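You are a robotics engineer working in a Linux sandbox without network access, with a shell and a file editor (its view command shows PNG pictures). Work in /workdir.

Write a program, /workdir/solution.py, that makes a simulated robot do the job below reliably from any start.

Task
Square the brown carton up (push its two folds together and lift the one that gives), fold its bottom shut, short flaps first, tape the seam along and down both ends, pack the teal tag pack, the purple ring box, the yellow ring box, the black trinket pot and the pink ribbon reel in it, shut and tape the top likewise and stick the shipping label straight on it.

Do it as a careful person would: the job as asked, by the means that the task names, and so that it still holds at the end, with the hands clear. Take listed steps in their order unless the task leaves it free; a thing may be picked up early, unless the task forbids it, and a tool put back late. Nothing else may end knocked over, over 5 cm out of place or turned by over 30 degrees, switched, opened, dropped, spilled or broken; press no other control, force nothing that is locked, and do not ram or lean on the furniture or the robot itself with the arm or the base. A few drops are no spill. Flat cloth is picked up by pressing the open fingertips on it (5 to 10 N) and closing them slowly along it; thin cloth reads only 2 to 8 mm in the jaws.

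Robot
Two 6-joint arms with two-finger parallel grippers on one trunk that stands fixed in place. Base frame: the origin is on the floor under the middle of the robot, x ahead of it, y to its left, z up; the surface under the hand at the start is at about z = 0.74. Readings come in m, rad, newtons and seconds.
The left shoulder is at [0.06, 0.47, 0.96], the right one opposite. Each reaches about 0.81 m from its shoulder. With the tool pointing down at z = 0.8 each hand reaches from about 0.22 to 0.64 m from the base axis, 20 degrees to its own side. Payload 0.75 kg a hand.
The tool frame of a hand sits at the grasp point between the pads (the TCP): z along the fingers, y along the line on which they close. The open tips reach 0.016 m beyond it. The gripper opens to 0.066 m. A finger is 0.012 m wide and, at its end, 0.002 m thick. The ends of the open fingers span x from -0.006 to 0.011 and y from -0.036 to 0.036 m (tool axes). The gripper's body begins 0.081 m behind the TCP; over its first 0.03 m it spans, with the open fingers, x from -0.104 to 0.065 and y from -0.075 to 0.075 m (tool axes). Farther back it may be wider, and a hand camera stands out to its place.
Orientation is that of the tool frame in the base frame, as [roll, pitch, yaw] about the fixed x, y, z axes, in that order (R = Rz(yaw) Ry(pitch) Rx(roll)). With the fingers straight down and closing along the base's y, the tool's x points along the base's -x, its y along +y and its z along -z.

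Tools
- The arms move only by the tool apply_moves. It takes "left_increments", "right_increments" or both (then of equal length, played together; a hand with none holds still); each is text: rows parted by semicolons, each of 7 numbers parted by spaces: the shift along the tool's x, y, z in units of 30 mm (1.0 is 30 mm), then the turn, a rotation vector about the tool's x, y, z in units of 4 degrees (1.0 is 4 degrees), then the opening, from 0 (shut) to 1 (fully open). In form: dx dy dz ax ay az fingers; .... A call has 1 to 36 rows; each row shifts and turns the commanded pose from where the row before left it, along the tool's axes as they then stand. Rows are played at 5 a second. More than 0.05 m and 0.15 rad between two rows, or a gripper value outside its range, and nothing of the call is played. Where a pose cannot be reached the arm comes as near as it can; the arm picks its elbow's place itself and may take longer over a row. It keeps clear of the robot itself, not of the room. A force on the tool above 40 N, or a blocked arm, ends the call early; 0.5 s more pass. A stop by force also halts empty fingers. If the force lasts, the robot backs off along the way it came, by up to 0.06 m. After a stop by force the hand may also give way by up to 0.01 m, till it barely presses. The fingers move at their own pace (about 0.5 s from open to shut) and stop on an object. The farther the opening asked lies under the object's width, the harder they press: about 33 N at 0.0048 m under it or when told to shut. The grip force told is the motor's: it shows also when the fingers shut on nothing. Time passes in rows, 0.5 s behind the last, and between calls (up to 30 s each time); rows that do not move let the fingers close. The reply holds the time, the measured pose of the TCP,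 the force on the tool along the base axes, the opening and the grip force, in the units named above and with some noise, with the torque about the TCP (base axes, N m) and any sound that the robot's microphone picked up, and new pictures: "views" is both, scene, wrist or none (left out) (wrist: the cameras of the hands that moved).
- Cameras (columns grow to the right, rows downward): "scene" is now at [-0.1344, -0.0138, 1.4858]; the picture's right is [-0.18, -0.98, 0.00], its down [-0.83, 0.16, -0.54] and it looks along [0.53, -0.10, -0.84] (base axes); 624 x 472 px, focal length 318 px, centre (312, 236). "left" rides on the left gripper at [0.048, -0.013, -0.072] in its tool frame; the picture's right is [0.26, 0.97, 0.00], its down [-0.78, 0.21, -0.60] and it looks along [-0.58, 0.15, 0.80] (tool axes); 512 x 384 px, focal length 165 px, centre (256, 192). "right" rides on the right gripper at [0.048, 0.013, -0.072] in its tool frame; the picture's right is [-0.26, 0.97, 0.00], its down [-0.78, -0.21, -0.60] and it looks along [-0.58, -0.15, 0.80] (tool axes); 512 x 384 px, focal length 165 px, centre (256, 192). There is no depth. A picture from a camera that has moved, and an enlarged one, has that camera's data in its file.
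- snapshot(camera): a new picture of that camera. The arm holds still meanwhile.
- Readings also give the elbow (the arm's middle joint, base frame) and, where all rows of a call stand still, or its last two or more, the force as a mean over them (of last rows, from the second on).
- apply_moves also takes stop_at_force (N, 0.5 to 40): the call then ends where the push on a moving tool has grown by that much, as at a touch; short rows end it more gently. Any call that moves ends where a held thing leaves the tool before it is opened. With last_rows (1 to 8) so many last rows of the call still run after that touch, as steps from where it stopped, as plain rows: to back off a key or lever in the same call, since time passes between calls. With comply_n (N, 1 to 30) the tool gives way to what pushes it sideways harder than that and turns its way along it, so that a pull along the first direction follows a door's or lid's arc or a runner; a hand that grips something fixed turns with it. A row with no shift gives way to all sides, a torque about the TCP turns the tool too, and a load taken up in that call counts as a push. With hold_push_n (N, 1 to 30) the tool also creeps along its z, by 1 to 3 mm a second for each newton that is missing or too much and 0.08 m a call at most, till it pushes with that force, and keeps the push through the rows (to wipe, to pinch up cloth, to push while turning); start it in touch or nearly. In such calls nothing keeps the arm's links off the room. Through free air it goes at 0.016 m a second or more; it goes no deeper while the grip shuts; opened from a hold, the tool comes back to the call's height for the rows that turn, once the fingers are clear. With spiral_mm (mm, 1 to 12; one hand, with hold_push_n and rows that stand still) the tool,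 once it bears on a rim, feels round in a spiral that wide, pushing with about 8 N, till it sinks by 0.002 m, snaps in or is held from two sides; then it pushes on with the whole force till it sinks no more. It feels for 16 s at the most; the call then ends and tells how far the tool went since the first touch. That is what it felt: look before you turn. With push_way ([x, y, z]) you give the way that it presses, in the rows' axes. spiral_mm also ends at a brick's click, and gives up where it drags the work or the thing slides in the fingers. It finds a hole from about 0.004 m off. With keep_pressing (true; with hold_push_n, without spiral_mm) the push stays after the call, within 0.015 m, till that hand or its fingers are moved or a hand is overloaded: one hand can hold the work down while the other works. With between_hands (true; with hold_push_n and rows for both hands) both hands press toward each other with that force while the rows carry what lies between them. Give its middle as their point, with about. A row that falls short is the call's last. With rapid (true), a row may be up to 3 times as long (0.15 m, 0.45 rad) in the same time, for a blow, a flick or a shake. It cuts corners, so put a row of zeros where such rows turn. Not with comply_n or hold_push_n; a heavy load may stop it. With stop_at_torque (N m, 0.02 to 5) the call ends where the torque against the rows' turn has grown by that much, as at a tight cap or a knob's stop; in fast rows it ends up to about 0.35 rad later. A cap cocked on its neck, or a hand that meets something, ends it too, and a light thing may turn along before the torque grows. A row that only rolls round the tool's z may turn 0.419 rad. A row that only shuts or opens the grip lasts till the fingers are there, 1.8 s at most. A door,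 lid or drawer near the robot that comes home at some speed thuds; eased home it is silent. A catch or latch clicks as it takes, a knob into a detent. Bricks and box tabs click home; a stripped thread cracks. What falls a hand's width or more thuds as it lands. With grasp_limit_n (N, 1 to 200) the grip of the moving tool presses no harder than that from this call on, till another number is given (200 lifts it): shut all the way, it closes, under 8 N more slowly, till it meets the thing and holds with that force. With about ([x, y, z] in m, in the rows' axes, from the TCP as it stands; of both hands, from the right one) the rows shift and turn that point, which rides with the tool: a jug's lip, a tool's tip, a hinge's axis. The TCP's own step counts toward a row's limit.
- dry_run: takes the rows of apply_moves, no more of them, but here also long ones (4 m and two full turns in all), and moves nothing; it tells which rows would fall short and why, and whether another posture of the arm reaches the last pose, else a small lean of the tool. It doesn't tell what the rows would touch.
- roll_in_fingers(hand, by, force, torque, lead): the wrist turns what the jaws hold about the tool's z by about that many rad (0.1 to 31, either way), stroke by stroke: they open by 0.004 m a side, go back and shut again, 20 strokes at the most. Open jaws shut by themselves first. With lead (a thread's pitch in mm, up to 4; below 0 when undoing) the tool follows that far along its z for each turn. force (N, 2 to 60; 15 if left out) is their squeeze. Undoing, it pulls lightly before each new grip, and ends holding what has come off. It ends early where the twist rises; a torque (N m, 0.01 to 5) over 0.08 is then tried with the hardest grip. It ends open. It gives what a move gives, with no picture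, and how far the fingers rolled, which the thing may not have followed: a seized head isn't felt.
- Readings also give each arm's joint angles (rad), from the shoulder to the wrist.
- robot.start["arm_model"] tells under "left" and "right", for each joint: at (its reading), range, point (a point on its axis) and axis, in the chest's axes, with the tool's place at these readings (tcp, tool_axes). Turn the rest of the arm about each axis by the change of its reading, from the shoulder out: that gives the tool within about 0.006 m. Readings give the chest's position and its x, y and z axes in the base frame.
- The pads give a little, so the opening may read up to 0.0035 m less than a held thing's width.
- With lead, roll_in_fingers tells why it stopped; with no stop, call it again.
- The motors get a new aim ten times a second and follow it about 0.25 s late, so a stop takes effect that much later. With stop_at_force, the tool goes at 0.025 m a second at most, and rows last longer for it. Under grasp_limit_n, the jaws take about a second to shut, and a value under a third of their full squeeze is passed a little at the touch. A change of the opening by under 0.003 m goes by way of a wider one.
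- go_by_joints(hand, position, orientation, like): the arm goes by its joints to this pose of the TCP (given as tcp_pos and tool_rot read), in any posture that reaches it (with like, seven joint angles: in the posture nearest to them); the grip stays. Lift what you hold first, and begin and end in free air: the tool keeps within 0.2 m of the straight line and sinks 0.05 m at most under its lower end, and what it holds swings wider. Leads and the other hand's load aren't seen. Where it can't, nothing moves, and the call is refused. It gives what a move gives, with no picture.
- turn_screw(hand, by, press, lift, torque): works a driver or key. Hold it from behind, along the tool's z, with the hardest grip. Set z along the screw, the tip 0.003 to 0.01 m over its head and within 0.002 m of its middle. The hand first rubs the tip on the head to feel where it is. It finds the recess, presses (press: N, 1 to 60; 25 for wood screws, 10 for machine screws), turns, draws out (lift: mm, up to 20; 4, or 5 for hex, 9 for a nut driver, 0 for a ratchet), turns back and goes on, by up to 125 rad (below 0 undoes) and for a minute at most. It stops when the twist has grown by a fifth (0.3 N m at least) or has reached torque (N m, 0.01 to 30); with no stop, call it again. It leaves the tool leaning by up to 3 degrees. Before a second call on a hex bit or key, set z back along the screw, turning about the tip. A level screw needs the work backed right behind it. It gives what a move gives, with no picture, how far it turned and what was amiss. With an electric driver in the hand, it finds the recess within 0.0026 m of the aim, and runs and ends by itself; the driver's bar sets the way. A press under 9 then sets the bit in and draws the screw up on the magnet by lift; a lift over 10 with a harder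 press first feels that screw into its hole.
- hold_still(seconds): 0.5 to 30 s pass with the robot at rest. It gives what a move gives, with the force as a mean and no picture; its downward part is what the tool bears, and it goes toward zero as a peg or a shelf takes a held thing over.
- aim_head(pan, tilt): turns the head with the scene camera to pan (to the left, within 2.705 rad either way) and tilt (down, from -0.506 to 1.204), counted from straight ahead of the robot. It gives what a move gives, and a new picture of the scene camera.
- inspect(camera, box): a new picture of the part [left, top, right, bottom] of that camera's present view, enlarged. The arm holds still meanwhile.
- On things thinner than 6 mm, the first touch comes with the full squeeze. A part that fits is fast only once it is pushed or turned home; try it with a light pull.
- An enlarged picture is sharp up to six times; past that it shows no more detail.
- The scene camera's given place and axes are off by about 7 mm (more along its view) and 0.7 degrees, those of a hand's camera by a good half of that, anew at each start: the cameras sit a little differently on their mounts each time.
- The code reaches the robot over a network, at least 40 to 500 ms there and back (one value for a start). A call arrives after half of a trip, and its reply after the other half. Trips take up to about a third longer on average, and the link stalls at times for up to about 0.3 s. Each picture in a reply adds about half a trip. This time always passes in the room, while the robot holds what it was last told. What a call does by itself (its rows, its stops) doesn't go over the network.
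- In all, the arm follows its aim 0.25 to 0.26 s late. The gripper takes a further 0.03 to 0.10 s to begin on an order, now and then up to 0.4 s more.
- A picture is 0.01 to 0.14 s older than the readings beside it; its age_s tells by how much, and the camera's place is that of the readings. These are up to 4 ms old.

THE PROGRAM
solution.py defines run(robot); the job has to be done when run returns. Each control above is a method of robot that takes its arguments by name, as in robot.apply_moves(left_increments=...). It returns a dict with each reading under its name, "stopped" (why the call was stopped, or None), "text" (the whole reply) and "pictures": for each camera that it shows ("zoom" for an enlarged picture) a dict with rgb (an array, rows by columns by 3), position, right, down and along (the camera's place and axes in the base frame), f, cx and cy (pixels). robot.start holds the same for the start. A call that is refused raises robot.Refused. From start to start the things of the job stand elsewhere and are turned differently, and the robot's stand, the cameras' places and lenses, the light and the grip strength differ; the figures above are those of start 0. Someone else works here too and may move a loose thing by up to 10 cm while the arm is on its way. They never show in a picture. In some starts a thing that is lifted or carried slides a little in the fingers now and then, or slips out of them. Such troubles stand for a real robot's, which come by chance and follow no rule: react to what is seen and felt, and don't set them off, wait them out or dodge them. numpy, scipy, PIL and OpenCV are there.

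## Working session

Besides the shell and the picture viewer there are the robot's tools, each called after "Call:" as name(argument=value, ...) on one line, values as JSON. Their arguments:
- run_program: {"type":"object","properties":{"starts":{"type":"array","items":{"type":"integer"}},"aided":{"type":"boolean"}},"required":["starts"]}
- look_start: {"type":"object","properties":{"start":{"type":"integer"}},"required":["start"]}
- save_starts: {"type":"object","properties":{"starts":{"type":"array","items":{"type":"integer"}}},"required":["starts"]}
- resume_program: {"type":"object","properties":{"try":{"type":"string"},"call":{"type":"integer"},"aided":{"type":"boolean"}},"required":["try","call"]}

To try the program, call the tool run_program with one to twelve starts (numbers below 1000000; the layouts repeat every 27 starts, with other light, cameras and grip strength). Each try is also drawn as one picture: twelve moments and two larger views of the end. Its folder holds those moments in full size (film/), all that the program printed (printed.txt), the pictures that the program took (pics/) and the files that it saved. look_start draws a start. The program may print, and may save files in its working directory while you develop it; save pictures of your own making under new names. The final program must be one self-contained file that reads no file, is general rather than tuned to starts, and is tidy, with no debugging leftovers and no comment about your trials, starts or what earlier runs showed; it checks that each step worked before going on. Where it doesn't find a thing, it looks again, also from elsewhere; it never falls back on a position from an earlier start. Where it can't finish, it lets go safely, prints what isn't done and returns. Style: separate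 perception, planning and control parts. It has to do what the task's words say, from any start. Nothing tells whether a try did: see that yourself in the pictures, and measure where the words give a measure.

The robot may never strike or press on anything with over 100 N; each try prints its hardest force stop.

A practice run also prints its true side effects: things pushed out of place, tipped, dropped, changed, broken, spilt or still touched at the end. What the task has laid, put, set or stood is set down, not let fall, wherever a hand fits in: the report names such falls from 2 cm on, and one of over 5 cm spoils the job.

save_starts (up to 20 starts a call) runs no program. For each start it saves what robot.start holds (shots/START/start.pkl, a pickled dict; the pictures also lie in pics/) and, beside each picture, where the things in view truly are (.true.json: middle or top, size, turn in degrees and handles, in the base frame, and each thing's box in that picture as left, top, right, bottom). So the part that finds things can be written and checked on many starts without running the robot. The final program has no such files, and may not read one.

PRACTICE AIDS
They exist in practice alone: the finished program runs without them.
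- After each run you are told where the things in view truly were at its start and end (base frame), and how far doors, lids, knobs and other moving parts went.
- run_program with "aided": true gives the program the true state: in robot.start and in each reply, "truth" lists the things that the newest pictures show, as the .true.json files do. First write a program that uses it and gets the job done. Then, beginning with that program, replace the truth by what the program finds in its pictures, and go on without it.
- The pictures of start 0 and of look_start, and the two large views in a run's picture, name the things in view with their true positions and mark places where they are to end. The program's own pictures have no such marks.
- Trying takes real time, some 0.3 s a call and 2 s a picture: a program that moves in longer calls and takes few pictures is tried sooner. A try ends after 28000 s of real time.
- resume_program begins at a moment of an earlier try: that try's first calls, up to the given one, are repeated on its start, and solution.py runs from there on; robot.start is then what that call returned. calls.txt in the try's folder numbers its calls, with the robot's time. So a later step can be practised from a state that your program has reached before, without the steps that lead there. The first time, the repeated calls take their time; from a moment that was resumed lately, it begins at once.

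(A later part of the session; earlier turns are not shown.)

```bash
cd /workdir && cat src/a_geom.py src/b_control.py
```

```text
import math

import cv2
import numpy as np
from scipy import ndimage, optimize, sparse, spatial
from scipy.spatial.transform import Rotation

# ======================================================================================
# Geometry and kinematics
# ======================================================================================

X, Y, Z = np.eye(3)
HANDS = ('left', 'right')
TABLE = 0.74
rad, deg = math.radians, math.degrees


class Trouble(Exception):
    """A step could not be done."""


def vec(*values):
    return np.array(values, float)


def sin(degrees):
    return math.sin(rad(degrees))


def cos(degrees):
    return math.cos(rad(degrees))


def unit(v):
    return np.asarray(v, float) / np.linalg.norm(v)


def turn(axis, angle):
    x, y, z = unit(axis)
    cross = np.array([[0, -z, y], [z, 0, -x], [-y, x, 0]])
    return np.eye(3) + math.sin(angle) * cross + (1 - math.cos(angle)) * cross @ cross


def rotvec(matrix):
    return Rotation.from_matrix(matrix).as_rotvec()


def wrap(angle, period=2 * math.pi):
    return (angle + period / 2) % period - period / 2


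def heading(angle):
    return vec(math.cos(angle), math.sin(angle), 0)


def bearing(v):
    return math.atan2(v[1], v[0])


class Pose:
    """A rigid frame: place p and axes R (columns)."""

    def __init__(self, p=(0, 0, 0), R=None):
        self.p = np.array(p, float)
        self.R = np.eye(3) if R is None else np.array(R, float)

    def __matmul__(self, other):
        return Pose(self.p + self.R @ other.p, self.R @ other.R)

    def __repr__(self):
        return '%s pointing %s' % (self.p.round(3), self.R[:, 2].round(2))

    @property
    def yaw(self):
        return bearing(self.R[:, 0])

    def inv(self):
        return Pose(-self.R.T @ self.p, self.R.T)

    def at(self, *local):
        """Local point(s) in the outer frame."""
        return np.asarray(local[0] if len(local) == 1 else local, float) @ self.R.T + self.p

    def local(self, point):
        return (np.asarray(point, float) - self.p) @ self.R

    def shifted(self, shift):
        return Pose(self.p + shift, self.R)

    def backed(self, distance):
        """The pose drawn back along its own z."""
        return self.shifted(-distance * self.R[:, 2])

    def turned(self, axis, angle, about=None):
        about = self.p if about is None else about
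        R = turn(axis, angle)
        return Pose(about + R @ (self.p - about), R @ self.R)

    def toward(self, other, share):
        step = Rotation.from_rotvec(share * rotvec(self.R.T @ other.R)).as_matrix()
        return Pose(self.p + share * (other.p - self.p), self.R @ step)

    def gap(self, other):
        return np.linalg.norm(other.p - self.p), np.linalg.norm(rotvec(self.R.T @ other.R))


def level(x, y, yaw, z=TABLE):
    return Pose((x, y, z), turn(Z, yaw))


def nudge(six):
    """The pose given by a shift and a rotation vector."""
    return Pose(six[:3], Rotation.from_rotvec(six[3:6]).as_matrix())


def tool_axes(fingers, closing):
    """Tool axes with z along `fingers` and y as near to `closing` as can be."""
    z = unit(fingers)
    y = unit(closing - z * (closing @ z))
    return np.column_stack([np.cross(y, z), y, z])


class ArmModel:
    """Closed-form kinematics of one arm, with the joints counted as on the right arm."""

    UPPER, FORE, HAND, CRANK = 0.3059, 0.300, 0.1997, 0.1965
    LOW = vec(-2.9, -1.73, 0.1, -2.9, -1.75, -2.9)
    HIGH = vec(2.9, 1.17, 3.0, 2.9, 2.1, 2.9)
    FLANGE = np.array([[0., 0, 1], [0, 1, 0], [-1, 0, 0]])

    def __init__(self, hand):
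        side = -1 if hand == 'left' else 1
        self.shoulder = vec(0.06, -0.47 * side, 0.96)
        self.signs = vec(side, 1, 1, side, 1, side)

    def from_reading(self, angles):
        return np.delete(np.asarray(angles, float), 2) * self.signs

    def to_reading(self, q):
        return [float(a) for a in np.insert(q * self.signs, 2, 0.0)]

    def links(self, q):
        """Elbow, wrist and tool pose at joint angles q."""
        waist = turn(Z, q[0])
        lean = q[1] + self.CRANK
        elbow = self.shoulder + self.UPPER * waist @ vec(math.sin(lean), 0, math.cos(lean))
        fore = waist @ turn(Y, q[1] + q[2] - math.pi / 2)
        wrist = elbow + self.FORE * fore[:, 0]
        R = fore @ turn(X, q[3]) @ turn(Y, q[4]) @ turn(X, q[5]) @ self.FLANGE
        return elbow, wrist, Pose(wrist + self.HAND * R[:, 2], R)

    def tool(self, q):
        return self.links(q)[2]

    def torques(self, q, force, point):
        """Joint torques that exert the force at a point given in the tool's frame."""
        here = self.tool(q).at(point)
        return np.array([(self.tool(q + step).at(point) - here) @ force / 1e-5 for step in 1e-5 * np.eye(6)])

    def postures(self, pose):
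        """Both wrist postures that reach the pose (joint limits aside), or none."""
        d = pose.p - self.HAND * pose.R[:, 2] - self.shoulder
        span = np.linalg.norm(d)
        if not 0.03 < span < self.UPPER + self.FORE:
            return []
        inner = math.acos((self.UPPER ** 2 + span ** 2 - self.FORE ** 2) / (2 * self.UPPER * span))
        knee = math.acos((self.UPPER ** 2 + self.FORE ** 2 - span ** 2) / (2 * self.UPPER * self.FORE))
        lean = math.atan2(math.hypot(d[0], d[1]), d[2]) - inner
        q0, q1, q2 = bearing(d), lean - self.CRANK, math.pi - knee + self.CRANK
        M = (turn(Z, q0) @ turn(Y, q1 + q2 - math.pi / 2)).T @ pose.R @ self.FLANGE.T
        bend = math.acos(np.clip(M[0, 0], -1, 1))
        q3, q5 = math.atan2(M[1, 0], -M[2, 0]), math.atan2(M[0, 1], M[0, 2])
        return [vec(q0, q1, q2, q3, bend, q5),
                vec(q0, q1, q2, wrap(q3 + math.pi), -bend, wrap(q5 + math.pi))]

    def margin(self, q):
        """How far (rad) the posture is from joint ends and from the stretched elbow."""
        return min(np.min(q - self.LOW), np.min(self.HIGH - q), q[2] - self.CRANK - 0.1)

    def solve(self, pose, near=None):
        """The posture nearest to `near` (else, where its joints allow, the one with the wrist bent forward), or None."""
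        options = self.postures(pose)
        if not options:
            return None
        if near is None:
            return max(options, key=lambda q: min(self.margin(q), 0.2) + 0.01 * (q[4] > 0))
        options = [near + wrap(q - near) for q in options]
        return min(options, key=lambda q: np.abs(q - near).sum())

    def ease(self, q, poses):
        """The least room (rad, up to 0.3) that the joints have on the way from q through the poses."""
        least = 0.3
        for pose in poses:
            q = self.solve(pose, q)
            if q is None:
                return -1.0
            least = min(least, self.margin(q), q[2] - self.CRANK - 0.3)
        return least

    def start_for(self, poses):
        """The posture at the first pose from which the others are best reached, or None."""
        return max(self.postures(poses[0]), key=lambda q: min(self.ease(q, poses), 0.2) + 0.01 * (q[4] > 0), default=None)

    def chain(self, poses):
        """Postures for the poses, with the wrist bent the same way in all."""
        postures = [self.start_for(poses)]
        for pose in poses[1:]:
            postures.append(self.solve(pose, postures[-1]))
        return postures

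    def reaches(self, poses):
        return any(self.ease(q, poses) > 0.1 for q in self.postures(poses[0]))

    def carried(self, q, shift):
        """The posture that shifts the tool, as far as it can, without moving the wrist's joints."""
        goal = self.tool(q).p + shift
        low, high = self.LOW[:3] + (0, 0.02, 0.4), self.HIGH[:3] - 0.02
        arm = optimize.least_squares(lambda a: self.tool(np.r_[a, q[3:]]).p - goal, np.clip(q[:3], low, high), bounds=(low, high))
        return np.r_[arm.x, q[3:]]

    @staticmethod
    def stops(q, goal):
        """Postures on the way to the goal, such that the two rolls rest while the wrist is straight."""
        if q[4] * goal[4] >= 0:
            return [goal]
        crossing = q + (goal - q) * q[4] / (q[4] - goal[4])
        before, after = crossing.copy(), crossing.copy()
        before[4], after[4] = np.clip((q[4], goal[4]), -0.35, 0.35)
        return [before, after, goal]


ARMS = {hand: ArmModel(hand) for hand in HANDS}
# ======================================================================================
# Control: absolute moves on top of the robot's incremental rows
# ======================================================================================

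OPEN, SHUT = 0.066, 0.0


class Arm:
    """One arm's state: where it is meant to be and what its motors were last told."""

    PLAY = vec(0.005, 0.011, 0.0085, 0.004, 0.0035, 0.006)  # how far each joint trails, by friction
    STIFFNESS = vec(80, 250, 250, 50, 80, 30)  # N m / rad
    PUSH_STEP = 4.0  # N a row
    STRAIGHT = 0.15  # rad; bent less, the wrist's two rolls cannot be told apart

    def __init__(self, hand, reading):
        self.hand, self.model = hand, ARMS[hand]
        self.offsets = np.zeros(6)  # true joint angles less their readings
        self.lead = np.zeros(6)
        self.push = np.zeros(3)  # the force that the tool is to exert
        self.strain = np.zeros(6)  # what the joints are told beyond their place for that force
        self.opening = OPEN
        self.carry()
        self.read(reading)
        self.anchor(1.0, self.joints)

    def carry(self, weight=0.0, centre=(0, 0, 0), contact=(0, 0, 0)):
        """Tell what is held: its weight, and where it has its centre and touches the work (tool frame)."""
        self.weight, self.centre, self.contact = weight, centre, contact

    def read(self, reading):
        self.read_joints = self.model.from_reading(reading[self.hand + '_joint angles'])
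        self.width = reading[self.hand + '_gripper_width']
        self.force = np.array(reading[self.hand + '_ft_force'])  # DEV

    @property
    def joints(self):
        return self.read_joints + self.offsets

    @property
    def pose(self):
        return self.model.tool(self.joints)

    @property
    def aim(self):
        return self.model.tool(self.posture)

    @property
    def lag(self):
        """How far the tool stands from where it is meant to be."""
        return self.pose.gap(self.aim)[0]

    def nearest(self, pose):
        """The posture for the pose that the joints have the shortest way to, or None."""
        return min((q for q in self.model.postures(pose) if self.model.margin(q) > 0),
                   key=lambda q: np.abs(q - self.posture).sum(), default=None)

    def anchor(self, share, posture=None):
        """Take it that the present command stands for a posture this much nearer to the measured one."""
        posture = self.posture if posture is None else posture
        self.posture = self.model.solve(self.model.tool(posture).toward(self.pose, share), self.joints)
        if self.posture is None:
            self.posture = self.joints
        self.command = self.model.tool(self.posture - self.offsets + self.lead + self.strain)

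    def set_offsets(self, offsets):
        self.posture, self.offsets = self.posture + offsets - self.offsets, offsets

    def plan(self, poses):
        """The postures along the poses; raises where one is out of reach.

        Where the wrist comes nearly straight, the joints go evenly from the posture before to the one after.
        """
        postures, skipped = [self.posture], 0
        for k, pose in enumerate(poses):
            last = postures[-1]
            q = self.model.solve(pose, last)
            if q is not None and abs(q[4]) < self.STRAIGHT and k < len(poses) - 1:
                skipped += 1
                continue
            if q is None or self.model.margin(q) < min(0, self.model.margin(self.posture)):
                raise Trouble('the %s hand cannot reach %s' % (self.hand, pose))
            postures += [last + (q - last) * (i + 1) / (skipped + 1) for i in range(skipped + 1)]
            skipped = 0
        return postures[1:]

    def row(self, posture, opening, push):
        """The increment that takes the arm to the posture, each joint led by its play."""
        self.lead = np.clip(self.lead + 8 * (posture - self.posture), -self.PLAY, self.PLAY)
        change = push - self.push
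        self.push = self.push + change * min(1.0, self.PUSH_STEP / max(np.linalg.norm(change), 1e-9))
        self.strain = sum(self.model.torques(posture, force, point) / self.STIFFNESS
                          for force, point in ((self.push, self.contact), (self.weight * Z, self.centre)))
        step = self.command.inv() @ self.model.tool(posture - self.offsets + self.lead + self.strain)
        shift, angle = Pose().gap(step)
        step = Pose().toward(step, 1 / max(1, shift / 0.049, angle / 0.147))
        self.posture, self.command, self.opening = posture, self.command @ step, opening
        values = [*(step.p / 0.03), *(rotvec(step.R) / rad(4)), np.clip(opening / OPEN, 0, 1)]
        return ' '.join('%.4f' % v for v in values)


class Driver:
    """Plays paths of true, absolute tool poses with one or both arms. A move that is stopped raises Trouble."""

    ROW_TIME, MAX_ROWS = 0.2, 36

    def __init__(self, robot):
        self.robot = robot
        self.arms = {hand: Arm(hand, robot.start) for hand in HANDS}
        self.left, self.right = self.arms['left'], self.arms['right']
        self.heard = ''  # the sounds of the last move
        self.reading = robot.start  # DEV

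    def call(self, name, **arguments):
        try:
            reply = getattr(self.robot, name)(**arguments)
        except self.robot.Refused as refusal:
            raise Trouble('%s was refused: %s' % (name, refusal))
        if 'left_joint angles' in reply:
            self.reading = reply  # DEV
            for arm in self.arms.values():
                arm.read(reply)
        return reply

    def play(self, paths, free=(), **options):
        """Play {hand: [(posture, opening, push), ...]}, one a row.

        The hands in `free` touch nothing at the end, so their miss there corrects later commands.
        """
        easing = max((math.ceil(np.linalg.norm(self.arms[hand].push) / Arm.PUSH_STEP) for hand in free), default=0)
        paths = {hand: [(self.arms[hand].posture, self.arms[hand].opening, path[0][2])] * easing + path
                 for hand, path in paths.items()}
        count = max(max(len(path), math.ceil(np.linalg.norm(path[-1][2] - self.arms[hand].push) / Arm.PUSH_STEP))
                    for hand, path in paths.items())
        self.heard = ''
        for first in range(0, count, self.MAX_ROWS):
            rows = range(first, min(count, first + self.MAX_ROWS))
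            texts = {hand + '_increments': '; '.join(self.arms[hand].row(*path[min(k, len(path) - 1)]) for k in rows)
                     for hand, path in paths.items()}
            reply = self.call('apply_moves', views='none', **texts, **options)
            self.heard += ''.join(line for line in reply['text'].splitlines() if line.startswith('heard'))
            if reply['stopped']:
                for hand in paths:
                    self.arms[hand].lead[:] = self.arms[hand].strain[:] = self.arms[hand].push[:] = 0
                    self.arms[hand].anchor(1.0)
                raise Trouble('a move was stopped: %s' % reply['stopped'])
        for hand in free:
            arm = self.arms[hand]
            if arm.lag > 0.018: print('  MISS', hand, round(arm.lag, 3), arm.aim.p, arm.pose.p)  # DEV
            arm.anchor(0.6 if arm.lag < 0.02 else 1.0)

    def move(self, goals, speed=0.12, spin=0.55, rest=0, push=None, **options):
        """Move the hands in step along straight legs: {hand: pose or [pose or (pose, opening), ...]}."""
        legs = {}
        for hand, points in goals.items():
            opening, legs[hand] = self.arms[hand].opening, []
            for point in points if isinstance(points, list) else [points]:
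                pose, opening = point if isinstance(point, tuple) else (point, opening)
                legs[hand].append((pose, opening))
        steps = {hand: [] for hand in goals}
        last = {hand: self.arms[hand].aim for hand in goals}
        for k in range(max(len(leg) for leg in legs.values())):
            now = {hand: leg[min(k, len(leg) - 1)] for hand, leg in legs.items()}
            gaps = [last[hand].gap(pose) for hand, (pose, _) in now.items()]
            rows = max(1, *(math.ceil(max(d / speed, a / spin) / self.ROW_TIME - 1e-6) for d, a in gaps))
            for hand, (pose, opening) in now.items():
                steps[hand] += [(last[hand].toward(pose, (i + 1) / rows), opening) for i in range(rows)]
                last[hand] = pose
        paths = {}
        for hand, path in steps.items():
            poses, openings = zip(*path, *[path[-1]] * rest)
            force = (push or {}).get(hand, np.zeros(3))
            paths[hand] = [(q, opening, force) for q, opening in zip(self.arms[hand].plan(poses), openings)]
        self.play(paths, **options)

    def go(self, goals, **options):
        """Like move, for paths that end in free air."""
        self.move(goals, free=tuple(goals), **options)

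    def grip(self, hand, width, **options):
        arm = self.arms[hand]
        self.play({hand: [(arm.posture, width, arm.push)]}, **options)
        return arm.width

    def glide(self, goals, speed=0.17, spin=0.55, opening=None):
        """Go through free air along straight lines in joint space: {hand: pose, posture or a list of them}."""
        paths = {}
        for hand, points in goals.items():
            arm = self.arms[hand]
            q, paths[hand] = arm.posture, []
            width = arm.opening if opening is None else opening[hand] if isinstance(opening, dict) else opening
            points = points if isinstance(points, list) else [points]
            for goal in arm.model.chain(points) if isinstance(points[0], Pose) else points:
                if goal is None or arm.model.margin(goal) < min(0, arm.model.margin(arm.posture)):
                    raise Trouble('the %s hand cannot reach %s' % (hand, points[-1]))
                for stop in arm.model.stops(q, goal):
                    fine = [arm.model.tool(q + (stop - q) * s) for s in np.linspace(0, 1, 21)]
                    seconds = 20 * max(max(d / speed, a / spin) for d, a in map(Pose.gap, fine, fine[1:]))
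                    rows = max(1, math.ceil(max(seconds, np.abs(stop - q).max() / (2 * spin)) / self.ROW_TIME))
                    paths[hand] += [(q + (stop - q) * (i + 1) / rows, width, np.zeros(3)) for i in range(rows)]
                    q = stop
        self.play(paths, free=tuple(goals))
```

```bash
cd /workdir && cat src/d_edges.py src/e_things.py
```

```text
# ======================================================================================
# Perception: laying wire figures of things on the edges in a picture
# ======================================================================================

class Figure:
    """Lines to be seen (pairs of ends), and the panels (corner and two sides) that may hide them."""

    def __init__(self, lines=(), panels=()):
        self.lines, self.panels = np.reshape(lines, (-1, 2, 3)), np.reshape(panels, (-1, 3, 3))

    def __add__(self, other):
        return Figure(np.r_[self.lines, other.lines], np.r_[self.panels, other.panels])

    def placed(self, frame):
        return Figure(frame.at(self.lines), self.panels @ frame.R.T + np.outer((1, 0, 0), frame.p))

    @classmethod
    def panel(cls, corner, a, b, sides=4):
        ends = [corner, corner + b, corner + a + b, corner + a, corner]
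        return cls(list(zip(ends, ends[1:]))[:sides], [corner, a, b])

    @classmethod
    def oblong(cls, length, width, height):
        return cls(cls.panel(vec(-length / 2, -width / 2, height), length * X, width * Y).lines)

    @classmethod
    def block(cls, low, high):
        sides, figure = np.diag(high - low), cls()
        for k in range(3):
            a, b = sides[k - 1], sides[k - 2]
            figure += cls.panel(low, a, b, sides=0) + cls.panel(high, -a, -b, sides=0)
            figure += cls([(corner, corner + sides[k]) for corner in (low, low + a, low + b, low + a + b)])
        return figure

    @classmethod
    def ring(cls, centre, radius):
        ends = [centre + radius * heading(angle) for angle in np.linspace(0, 2 * math.pi, 25)]
        return cls(list(zip(ends, ends[1:])))

    @classmethod
    def drum(cls, centre, radius, half):
        low, high = cls.ring(centre - half * Z, radius), cls.ring(centre + half * Z, radius)
        return low + high + cls(panels=[(a, b - a, 2 * half * Z) for a, b in low.lines])

    def stations(self, spacing):
        """Evenly spread places on the lines, as (line, share of its length)."""
        counts = np.maximum(1, np.round(np.linalg.norm(self.lines[:, 1] - self.lines[:, 0], axis=1) / spacing))
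        return np.repeat(np.arange(len(counts)), counts.astype(int)), np.concatenate([(np.arange(n) + 0.5) / n for n in counts])

    def points(self, stations):
        line, share = stations
        return self.lines[line, 0] + share[:, None] * (self.lines[line, 1] - self.lines[line, 0])

    def hides(self, points, eye):
        corner, a, b = self.panels.transpose(1, 0, 2)
        normal = np.cross(a, b)
        normal /= np.linalg.norm(normal, axis=1, keepdims=True)
        front, behind = ((eye - corner) * normal).sum(1), ((corner - points[:, None]) * normal).sum(2)
        through = (front * behind > 0) & (np.abs(behind) > 0.0025)
        hit = eye + (points - eye)[:, None] * (front / np.where(through, front + behind, 1))[..., None] - corner
        for side in (a, b):
            through &= np.abs((hit * side).sum(2) / (side * side).sum(1) - 0.5) < 0.51
        return through.any(1)

    def distance(self, points):
        """How near the points come to the panels."""
        corner, a, b = self.panels.transpose(1, 0, 2)
        off = points[:, None] - corner
        for side in (a, b):
            off = off - side * np.clip((off * side).sum(2) / (side * side).sum(1), 0, 1)[..., None]
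        return np.linalg.norm(off, axis=2).min()


class Edges:
    """How plainly (0 to 1) a picture shows a straight edge, by direction and pixel."""

    WAYS, FAINT, CHANCE = 12, 0.07, 0.25

    def __init__(self, picture, unknown=None):
        self.picture = picture
        logs = cv2.GaussianBlur(np.log(picture.rgb.astype(np.float32) + 15), (0, 0), 0.8)
        right, down = cv2.Sobel(logs, -1, 1, 0, scale=0.35), cv2.Sobel(logs, -1, 0, 1, scale=0.35)
        steps = []
        for angle in np.arange(self.WAYS) * math.pi / self.WAYS:
            run = np.round(5 * heading(angle)[:2]).astype(int)
            line = cv2.line(np.zeros((11, 11), np.float32), 5 - run, 5 + run, 1)
            step = cv2.filter2D(down * math.cos(angle) - right * math.sin(angle), -1, line / line.sum())
            steps.append(cv2.transform(step * step, np.ones((1, 3), np.float32)))
        peak = cv2.dilate(np.max(steps, 0), np.ones((3, 3))) + 1e-9
        self.sharp = np.square(steps) / (peak * (peak + self.FAINT ** 2))
        self.known = np.ones(self.sharp.shape, bool) & (True if unknown is None else ~unknown)

    def spread(self, pixels):
        """The map with each edge widened by so many pixels a side, less what chance gives."""
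        size = 2 * round(pixels) + 1
        return self.known * np.array([cv2.blur(cv2.dilate(way, np.ones((size, size))), (size, size)) - self.CHANCE
                                      for way in self.sharp])

    def read(self, table, x, y, tangents):
        """The table's values at the pixels, for edges in these directions; nought outside the picture."""
        way = np.round(np.arctan2(tangents[..., 1], tangents[..., 0]) * self.WAYS / math.pi).astype(int) % self.WAYS
        height, width = self.known.shape[1:]
        inside = (x >= 0) & (x < width) & (y >= 0) & (y < height)
        return np.take(table, ((way * height + y.astype(int)) * width + x.astype(int)) * inside) * inside


class Match:
    """The values for which a shape (a function from values to a Figure) lies best on a picture's edges."""

    STEP, SPACING = 0.005, 0.007

    def __init__(self, edges, shape, guess, doubt):
        self.edges, self.picture, self.shape = edges, edges.picture, shape
        self.guess, self.doubt = np.array(guess, float), np.array(doubt, float)
        self.values = self.guess.copy()
        figure = shape(self.guess)
        self.stations = figure.stations(self.SPACING)
        self.scale = self.picture.f / self.picture.pose.local(figure.lines.mean((0, 1)))[2]
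        self.size = np.linalg.norm(np.ptp(figure.lines.reshape(-1, 3), axis=0)) / 2
        self.wide = edges.spread(0.6 * self.STEP * self.scale)
        self.quality = self.score = 0.0

    def view(self, values):
        """The figure's points, their lines' directions in the picture, and how much each point counts.

        Points that fall together in the picture share one count.
        """
        figure = self.shape(values)
        points, ends = figure.points(self.stations), figure.lines[self.stations[0]]
        run = self.picture.pixels(ends[:, 1]) - self.picture.pixels(ends[:, 0])
        tangents = run / (np.linalg.norm(run, axis=1, keepdims=True) + 1e-9)
        seen = ~figure.hides(points, self.picture.pose.p)
        pixels = self.picture.pixels(points[seen]) / (self.SPACING * self.scale)
        pairs = spatial.cKDTree(np.c_[pixels, 2 * tangents[seen] ** 2]).query_pairs(0.7, output_type='ndarray')
        weight = np.zeros(len(points))
        weight[seen] = 1 / (1 + np.bincount(pairs.ravel(), minlength=seen.sum()))
        return points, tangents, weight

    def rough(self, values):
        points, tangents, weight = self.view(values)
        return self.edges.read(self.wide, *self.picture.pixels(points).T, tangents) @ weight

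    def places(self, reach, swing, count):
        """The best few values that differ from the guess by a level shift and a turn (the first three values)."""
        steps = np.arange(-round(reach / self.STEP), round(reach / self.STEP) + 1) * self.STEP
        shifts = np.stack(np.meshgrid(steps, steps, [0], indexing='ij'), -1) @ self.picture.pose.R
        turns = np.linspace(-swing, swing, 1 + 2 * math.ceil(swing / min(0.2, 2 * self.STEP / self.size)))
        scores = []
        for angle in turns:
            points, tangents, weight = self.view(self.guess + angle * np.eye(len(self.guess))[2])
            used = np.flatnonzero(weight)[::1 + np.count_nonzero(weight) // 200]
            local = self.picture.pose.local(points[used]).T.astype(np.float32)[:, None, None]
            x, y, z = local + np.moveaxis(shifts, -1, 0).astype(np.float32)
            z = np.maximum(z, 0.01)
            x, y = (float(centre) + float(self.picture.f) * side / z for centre, side in zip(self.picture.centre, (x, y)))
            scores.append(self.edges.read(self.wide, x, y, tangents[used]) @ weight[used] * weight.sum() / weight[used].sum())
        scores = np.array(scores)
        peaks = np.argwhere(scores == ndimage.maximum_filter(scores, 5))
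        best = peaks[np.argsort(-scores[tuple(peaks.T)])[:count]]
        return [np.r_[self.guess[:3] + (steps[i], steps[j], turns[k]), self.guess[3:]] for k, i, j in best
                if scores.max() - scores[k, i, j] <= 0.25 * abs(scores.max())]

    def scan(self, values, index, options):
        """The values with one of them set to the best of its options."""
        trials = np.tile(values, (len(options), 1))
        trials[:, index] = options
        offs = (options - self.guess[index]) / self.doubt[index]
        return trials[np.argmax([self.rough(trial) for trial in trials] - 0.3 * offs ** 2)]

    def refine(self, values):
        """Draw the lines onto the nearest edges, looking less and less far to their sides."""
        sides = np.arange(-12, 12.1, 0.5)
        for window in np.geomspace(max(2.0, self.STEP * self.scale), 1.5, 12):
            points, tangents, weight = self.view(values)
            pixels, normals = self.picture.pixels(points), tangents[:, ::-1] * (-1, 1)
            weight = weight * self.edges.read(self.edges.known, *pixels.T, tangents)
            found = self.edges.read(self.edges.sharp, *(pixels.T[..., None] + normals.T[..., None] * sides), tangents[:, None])
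            pull = found * np.exp(-0.5 * (sides / window) ** 2)
            miss = pull @ sides / (pull.sum(1) + 1e-6)
            trust = np.sqrt(weight * pull.max(1)) / (2 * window)
            slopes = np.transpose([((self.picture.pixels(self.shape(values + step).points(self.stations)) - pixels) * normals).sum(1)
                                   for step in 1e-3 * np.diag(self.doubt)]) / 1e-3
            change = np.linalg.lstsq(np.r_[slopes * trust[:, None], np.eye(len(values))],
                                     np.r_[1.3 * miss * trust, (self.guess - values) / self.doubt], rcond=None)[0]
            values = values + change * self.doubt
        plain = (found * np.exp(-0.5 * (sides / max(2.0, 0.002 * self.scale)) ** 2)).max(1)
        return values, (plain - Edges.CHANCE) @ weight, plain @ weight / (weight.sum() + 10)

    def solve(self, starts=None, scanned=None):
        """Refine from each start, trying the options in {index: options} on the way, and keep the best."""
        results = []
        for values in [self.guess] if starts is None else starts:
            for _ in range(2 if scanned else 1):
                for index, options in (scanned or {}).items():
                    values = self.scan(values, index, options)
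                values, score, quality = self.refine(values)
            results.append((values, score, quality))
        self.values, self.score, self.quality = max(results, key=lambda result: result[1])
        return self


# ======================================================================================
# Perception: the things of the job
# ======================================================================================

CARD, FLAP = 0.0034, 0.075
HALF_LENGTH, HALF_WIDTH = 0.11, 0.075
HALF_HEIGHTS = (0.0455, 0.042)  # of the long and the short walls
MOUTH = Pose((0, 0, 0.0445))  # amid the upper creases, from amid the walls


def tube_figure(shear, upper, lower, out):
    """The carton about the middle of its walls: left, near, right and far wall, each with two flaps."""
    slant = HALF_WIDTH * heading(rad(shear))
    corners = [slant + HALF_LENGTH * X, slant - HALF_LENGTH * X, -slant - HALF_LENGTH * X, -slant + HALF_LENGTH * X]
    figure = Figure()
    for k, corner in enumerate(corners):
        side, half = corners[(k + 1) % 4] - corner, HALF_HEIGHTS[k % 2]
        along = unit(side)
        outward = vec(along[1], -along[0], 0)
        figure += Figure.panel(corner + out * outward + half * Z, -2 * half * Z, side, sides=3)
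        for up, angle in ((Z, upper[k]), (-Z, lower)):
            way, face = up * cos(angle) - outward * sin(angle), outward * cos(angle) + up * sin(angle)
            figure += Figure.panel(corner + 0.003 * along + half * up + out * face, side - 0.006 * along, FLAP * way, sides=3)
    return figure


class Carton:
    """The carton as it is seen or expected.

    It is lying (on its front wall, whose middle is at x, y; the yaw points to the right fold), upended (standing on
    its top flaps), on end or upright; the yaw is then that of the seam. The shear is the angle between its walls,
    and the upper flaps count from straight, inward positive, both in degrees. Lying, the far flap is the upper left one.
    """

    HEIGHTS = {'upended': 0.1205, 'on end': 0.1135, 'upright': 0.049}  # of the walls' middle
    FIELDS = ('x', 'y', 'yaw', 'shear', 'left', 'near', 'right', 'far')

    def __init__(self, stance, x, y, yaw, shear=90, left=0, near=0, right=0, far=0):
        self.stance, self.x, self.y, self.yaw, self.shear = stance, x, y, yaw, shear
        self.left, self.near, self.right, self.far = left, near, right, far

    def but(self, **changes):
        return Carton(**{**vars(self), **changes})

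    def at(self, place):
        return self.but(x=place.p[0], y=place.p[1], yaw=place.yaw)

    @property
    def values(self):
        return [getattr(self, field) for field in self.FIELDS]

    @property
    def place(self):
        return level(self.x, self.y, self.yaw)

    @property
    def walls(self):
        """The frame amid the walls, with x along the seam and z toward the flaps that are being worked on."""
        if self.stance == 'lying':
            middle = (HALF_WIDTH * cos(self.shear), 0, CARD + HALF_WIDTH * sin(self.shear))
            return self.place @ Pose(middle, np.column_stack([-X, -Z, -Y]))
        return self.place @ Pose(self.HEIGHTS[self.stance] * Z, turn(Y, rad(90 if self.stance == 'on end' else 0)))

    @property
    def mouth(self):
        return self.walls @ MOUTH

    @property
    def figure(self):
        return tube_figure(self.shear, self.values[4:], 90 if self.stance == 'upright' else 0,
                           CARD if self.stance == 'lying' else CARD / 2).placed(self.walls)

    def is_at(self, place, distance, degrees):
        shift, angle = self.place.gap(place)
        return shift < distance and angle < rad(degrees)


def robot_pixels(picture):
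    """Where the picture is dark and grey, as the arms are."""
    rgb = cv2.GaussianBlur(picture.rgb.astype(np.float32), (0, 0), 1.0)
    grey = ((rgb[..., 0] < 1.2 * rgb[..., 2] + 4) & (rgb.max(2) < 110)).astype(np.uint8)
    return cv2.dilate(cv2.morphologyEx(grey, cv2.MORPH_OPEN, np.ones((7, 7))), np.ones((7, 7))) > 0


def carton_match(edges, guess, doubts):
    return Match(edges, lambda values: Carton(guess.stance, *values).figure, guess.values, (0.1, 0.1, 0.4, *doubts))


def flap_lift(edges, carton):
    """The angle of the lying carton's upper left flap: the first edge that is met from its crease on."""
    for angle in range(-45, 0):
        ends = edges.picture.pixels(carton.but(far=angle).figure.lines[-5])
        if edges.read(edges.sharp, *np.linspace(*ends, 40).T, ends[1] - ends[0]).mean() > 0.45:
            return angle
    return 0


def find_carton(picture, guesses, reach, swing):
    """The carton that fits the picture best, within reach of one of the guesses, and the quality of that fit."""
    edges, results = Edges(picture, robot_pixels(picture)), []
    for guess in guesses:
        if guess.stance == 'lying':
            doubts, scanned = (15, 0.1, 0.1, 0.1, 5), {3: np.arange(0, 60, 3.0)}
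        elif guess.stance == 'on end':
            doubts, scanned = (2, 0.1, 0.1, 0.1, 0.1), {}
        else:
            doubts, scanned = (20, 25, 25, 25, 25), {index: np.arange(-75, 96, 5.0) for index in (4, 5, 6, 7)}
            if guess.stance == 'upended':
                scanned = {3: np.arange(18, 120, 4.0), **scanned}
        match = carton_match(edges, guess, doubts)
        match.solve(match.places(reach, swing, 3), scanned)
        found = Carton(guess.stance, *match.values)
        results.append((match.score, found.but(far=flap_lift(edges, found)) if guess.stance == 'lying' else found, match.quality))
        note(match)  # DEV
    return max(results, key=lambda result: result[0])[1:]


def carton_now(picture, carton):
    """The carton where the picture shows it, if it was moved as a whole; else where it was."""
    match = carton_match(Edges(picture, robot_pixels(picture)), carton, [1] * 5)
    score = match.solve().score
    near = match.values
    match.solve(match.places(0.12, rad(30), 2))
    note(match, 'stay %.0f' % score)  # DEV
    return Carton(carton.stance, *(match.values if match.score > 1.2 * score + 5 else near))


def tape_cover(picture, mouth):
    """The shares of the seam and of the near wall's upper part that are under tape."""
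    top = grid(mouth @ Pose((0, 0, CARD)), (-0.104, 0.105), (-0.06, 0.061), 0.002)
    wall = grid(mouth @ Pose((-HALF_LENGTH - CARD / 2, 0, 0), turn(Y, rad(90))), (0.01, 0.037), (-0.06, 0.061), 0.002)
    aside, shares = np.abs(np.arange(-30, 31)) * 0.002, []
    for points in (top, wall):
        rgb = cv2.blur(picture.sample(points).astype(np.float32), (3, 1)) + 5
        blue = np.log(rgb[..., 2] / rgb[..., 0])
        taped = blue < np.median(blue[aside > 0.042]) - 0.12
        shares.append(np.mean(taped[(aside > 0.003) & (aside < 0.011)].mean(0) > 0.7))
        print('  tape', (blue[aside < 0.011].mean(0) - np.median(blue[aside > 0.042]))[::8].round(2), 'across', np.flatnonzero(taped.mean(1) > 0.5)[[0, -1]] * 2 - 60 if (taped.mean(1) > 0.5).any() else None)  # DEV
    return shares


COLOURS = {'teal': (37, 172, 162), 'purple': (168, 129, 222), 'yellow': (230, 197, 60), 'red': (196, 48, 57),
           'white': (235, 228, 224), 'grey': (153, 138, 122)}


def likeness(rgb, colour):
    """How much (0 to 1) white-balanced pixels have the named colour, in light or in some shade."""
    ratios = np.log(rgb + 20) - np.log(np.array(COLOURS[colour]) + 20)
    light = ratios.mean(-1)
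    cast = np.linalg.norm(ratios - light[..., None], axis=-1)
    plain = colour in ('white', 'grey')
    return np.exp(-(cast / (0.12 if plain else 0.3)) ** 2 - (light / (0.3 if plain else 0.7)) ** 2).astype(np.float32)


def band_mean(values, inner, outer):
    """The mean over a ring about each cell."""
    distance = np.hypot(*np.mgrid[-int(outer):int(outer) + 1, -int(outer):int(outer) + 1])
    band = ((distance >= inner) & (distance <= outer)).astype(np.float32)
    return cv2.filter2D(values, -1, band / band.sum())


def fit_rigid(edges, figure, guess, reach, swing):
    """The frame near the guess in which a figure that stands level fits best, and the quality of that fit."""
    match = Match(edges, lambda values: figure.placed(level(*values, guess.p[2])),
                  (*guess.p[:2], guess.yaw), (reach + 0.01, reach + 0.01, swing + 0.001))
    match.solve(match.places(reach, swing, 2))
    note(match, quiet=True)  # DEV
    return level(*match.values, guess.p[2]), match.quality


class Thing:
    """A rigid thing that stands level, known by its figure and by a patch of colour on its top, over its frame's origin."""

    def __init__(self, name, figure, height, radius, middle, rim, slack, swing):
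        self.name, self.figure, self.height = name, figure, height
        self.radius, self.middle, self.rim = radius, middle, rim
        self.slack, self.swing = slack, swing  # how far the thing may be from the patch, and turned from the base axes

    def patches(self, picture, centre, reach):
        """Places with the one colour in the middle, the other at the rim and none of it beyond: (strength, point)."""
        step = 0.003
        points = grid(Pose(centre), (-reach, reach), (-reach, reach), step)
        rgb = picture.sample(points) * picture.gains
        inside, around = likeness(rgb, self.middle) * picture.shows(points), likeness(rgb, self.rim)
        size = self.radius / step
        score = (band_mean(inside, 0, 0.65 * size) * band_mean(around, 0.8 * size, 1.1 * size)
                 * (1 - band_mean(around, 2 * size, 2.4 * size)) ** 3)
        peaks = np.argwhere((score == ndimage.maximum_filter(score, 9)) & (score > max(0.02, 0.3 * score.max())))
        return sorted(((score[i, j], points[i, j]) for i, j in peaks), key=lambda patch: -patch[0])[:3]

    def find(self, picture, centre, reach, floor=lambda point: TABLE):
        """The thing's frame within reach of the centre, on the height that `floor` gives, and the fit's quality."""
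        edges, results = Edges(picture), [(0, None, 0.0)]
        for strength, point in self.patches(picture, vec(*centre[:2], floor(centre) + self.height), reach + 0.04):
            frame, quality = fit_rigid(edges, self.figure, level(*point[:2], 0, floor(point)), self.slack, self.swing)
            results.append((quality * strength ** 0.3, frame, quality))
            note_thing(self, frame, quality, strength)  # DEV
        return max(results, key=lambda result: result[0])[1:]


class Good(Thing):
    """A thing to be packed. Its frame is under its middle, with x across its width."""

    def __init__(self, name, length, width, height, is_round, middle, rim):
        top = Figure.ring(height * Z, width / 2) if is_round else Figure.oblong(width, length, height)
        if middle != rim:
            top += Figure.oblong(width - 0.008, length - 0.008, height)
        super().__init__(name, top, height, width / 2, middle, rim, 0.012, 0 if is_round else math.pi / 2)
        self.width, self.opening = width, min(OPEN, width + 0.014)
        self.body = Figure.block(vec(-width / 2, -length / 2, 0), vec(width / 2, length / 2, height))
        self.turns = np.arange(0, 360, 15 if is_round else 90 if length == width else 180)  # that leave it the same


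GOODS = [Good('teal tag pack', 0.075, 0.045, 0.024, False, 'teal', 'teal'),
         Good('purple ring box', 0.051, 0.051, 0.04, False, 'grey', 'purple'),
         Good('yellow ring box', 0.051, 0.051, 0.04, False, 'grey', 'yellow'),
         Good('black trinket pot', 0.049, 0.049, 0.046, True, 'red', 'red'),
         Good('pink ribbon reel', 0.052, 0.052, 0.026, True, 'white', 'white')]
BOARD_HALF, BOARD_HEIGHT = vec(0.1, 0.125, 0), 0.008
BOARD = Figure.oblong(*2 * BOARD_HALF[:2], BOARD_HEIGHT)

LABEL_LENGTH, LABEL_WIDTH, FEEDER_HEIGHT = 0.114, 0.076, 0.075
LABEL = Thing('shipping label', Figure.oblong(LABEL_LENGTH, LABEL_WIDTH, FEEDER_HEIGHT), FEEDER_HEIGHT,
              0.036, 'white', 'white', 0.04, rad(50))
FEEDER = Figure.block(vec(-0.045, -0.06, 0), vec(0.075, 0.06, FEEDER_HEIGHT))

# The tape gun's frame has its origin amid the roller, x from the handle to the roll, z along the roller.
HUB = vec(-0.106, 0.059, 0)
GUN_FIGURE = (Figure.drum(HUB, 0.054, 0.024) + Figure.ring(HUB + 0.024 * Z, 0.037) + Figure.drum(0 * Z, 0.0118, 0.0245)
              + Figure.block(vec(-0.2945, 0.0225, -0.016), vec(-0.172, 0.0435, 0.016))
              + Figure(panels=[(vec(-0.195, 0.02, -0.027), 0.195 * X, 0.055 * Y)]))
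GUN_LYING = Pose(0.029 * Z - HUB)  # the gun's frame, from the table under its hub
GUN = Thing('tape gun', GUN_FIGURE.placed(GUN_LYING), 0.053, 0.034, 'red', 'red', 0.015, rad(50))


def gun_in_hand(picture, tool, hold):
    """The gun's frame in the tool's, starting from a guess at it, and the quality of the fit."""
    def slipped(values):
        return Pose(R=hold.R) @ nudge(values) @ Pose(-hold.inv().p)

    match = Match(Edges(picture, robot_pixels(picture)), lambda values: GUN_FIGURE.placed(tool @ slipped(values)),
                  np.zeros(6), (0.006, 0.002, 0.003, 0.02, 0.05, 0.02))
    match.solve(scanned={0: np.linspace(-0.021, 0.021, 29), 4: np.linspace(-0.2, 0.2, 33)})
    note(match)  # DEV
    return slipped(match.values), match.quality
```

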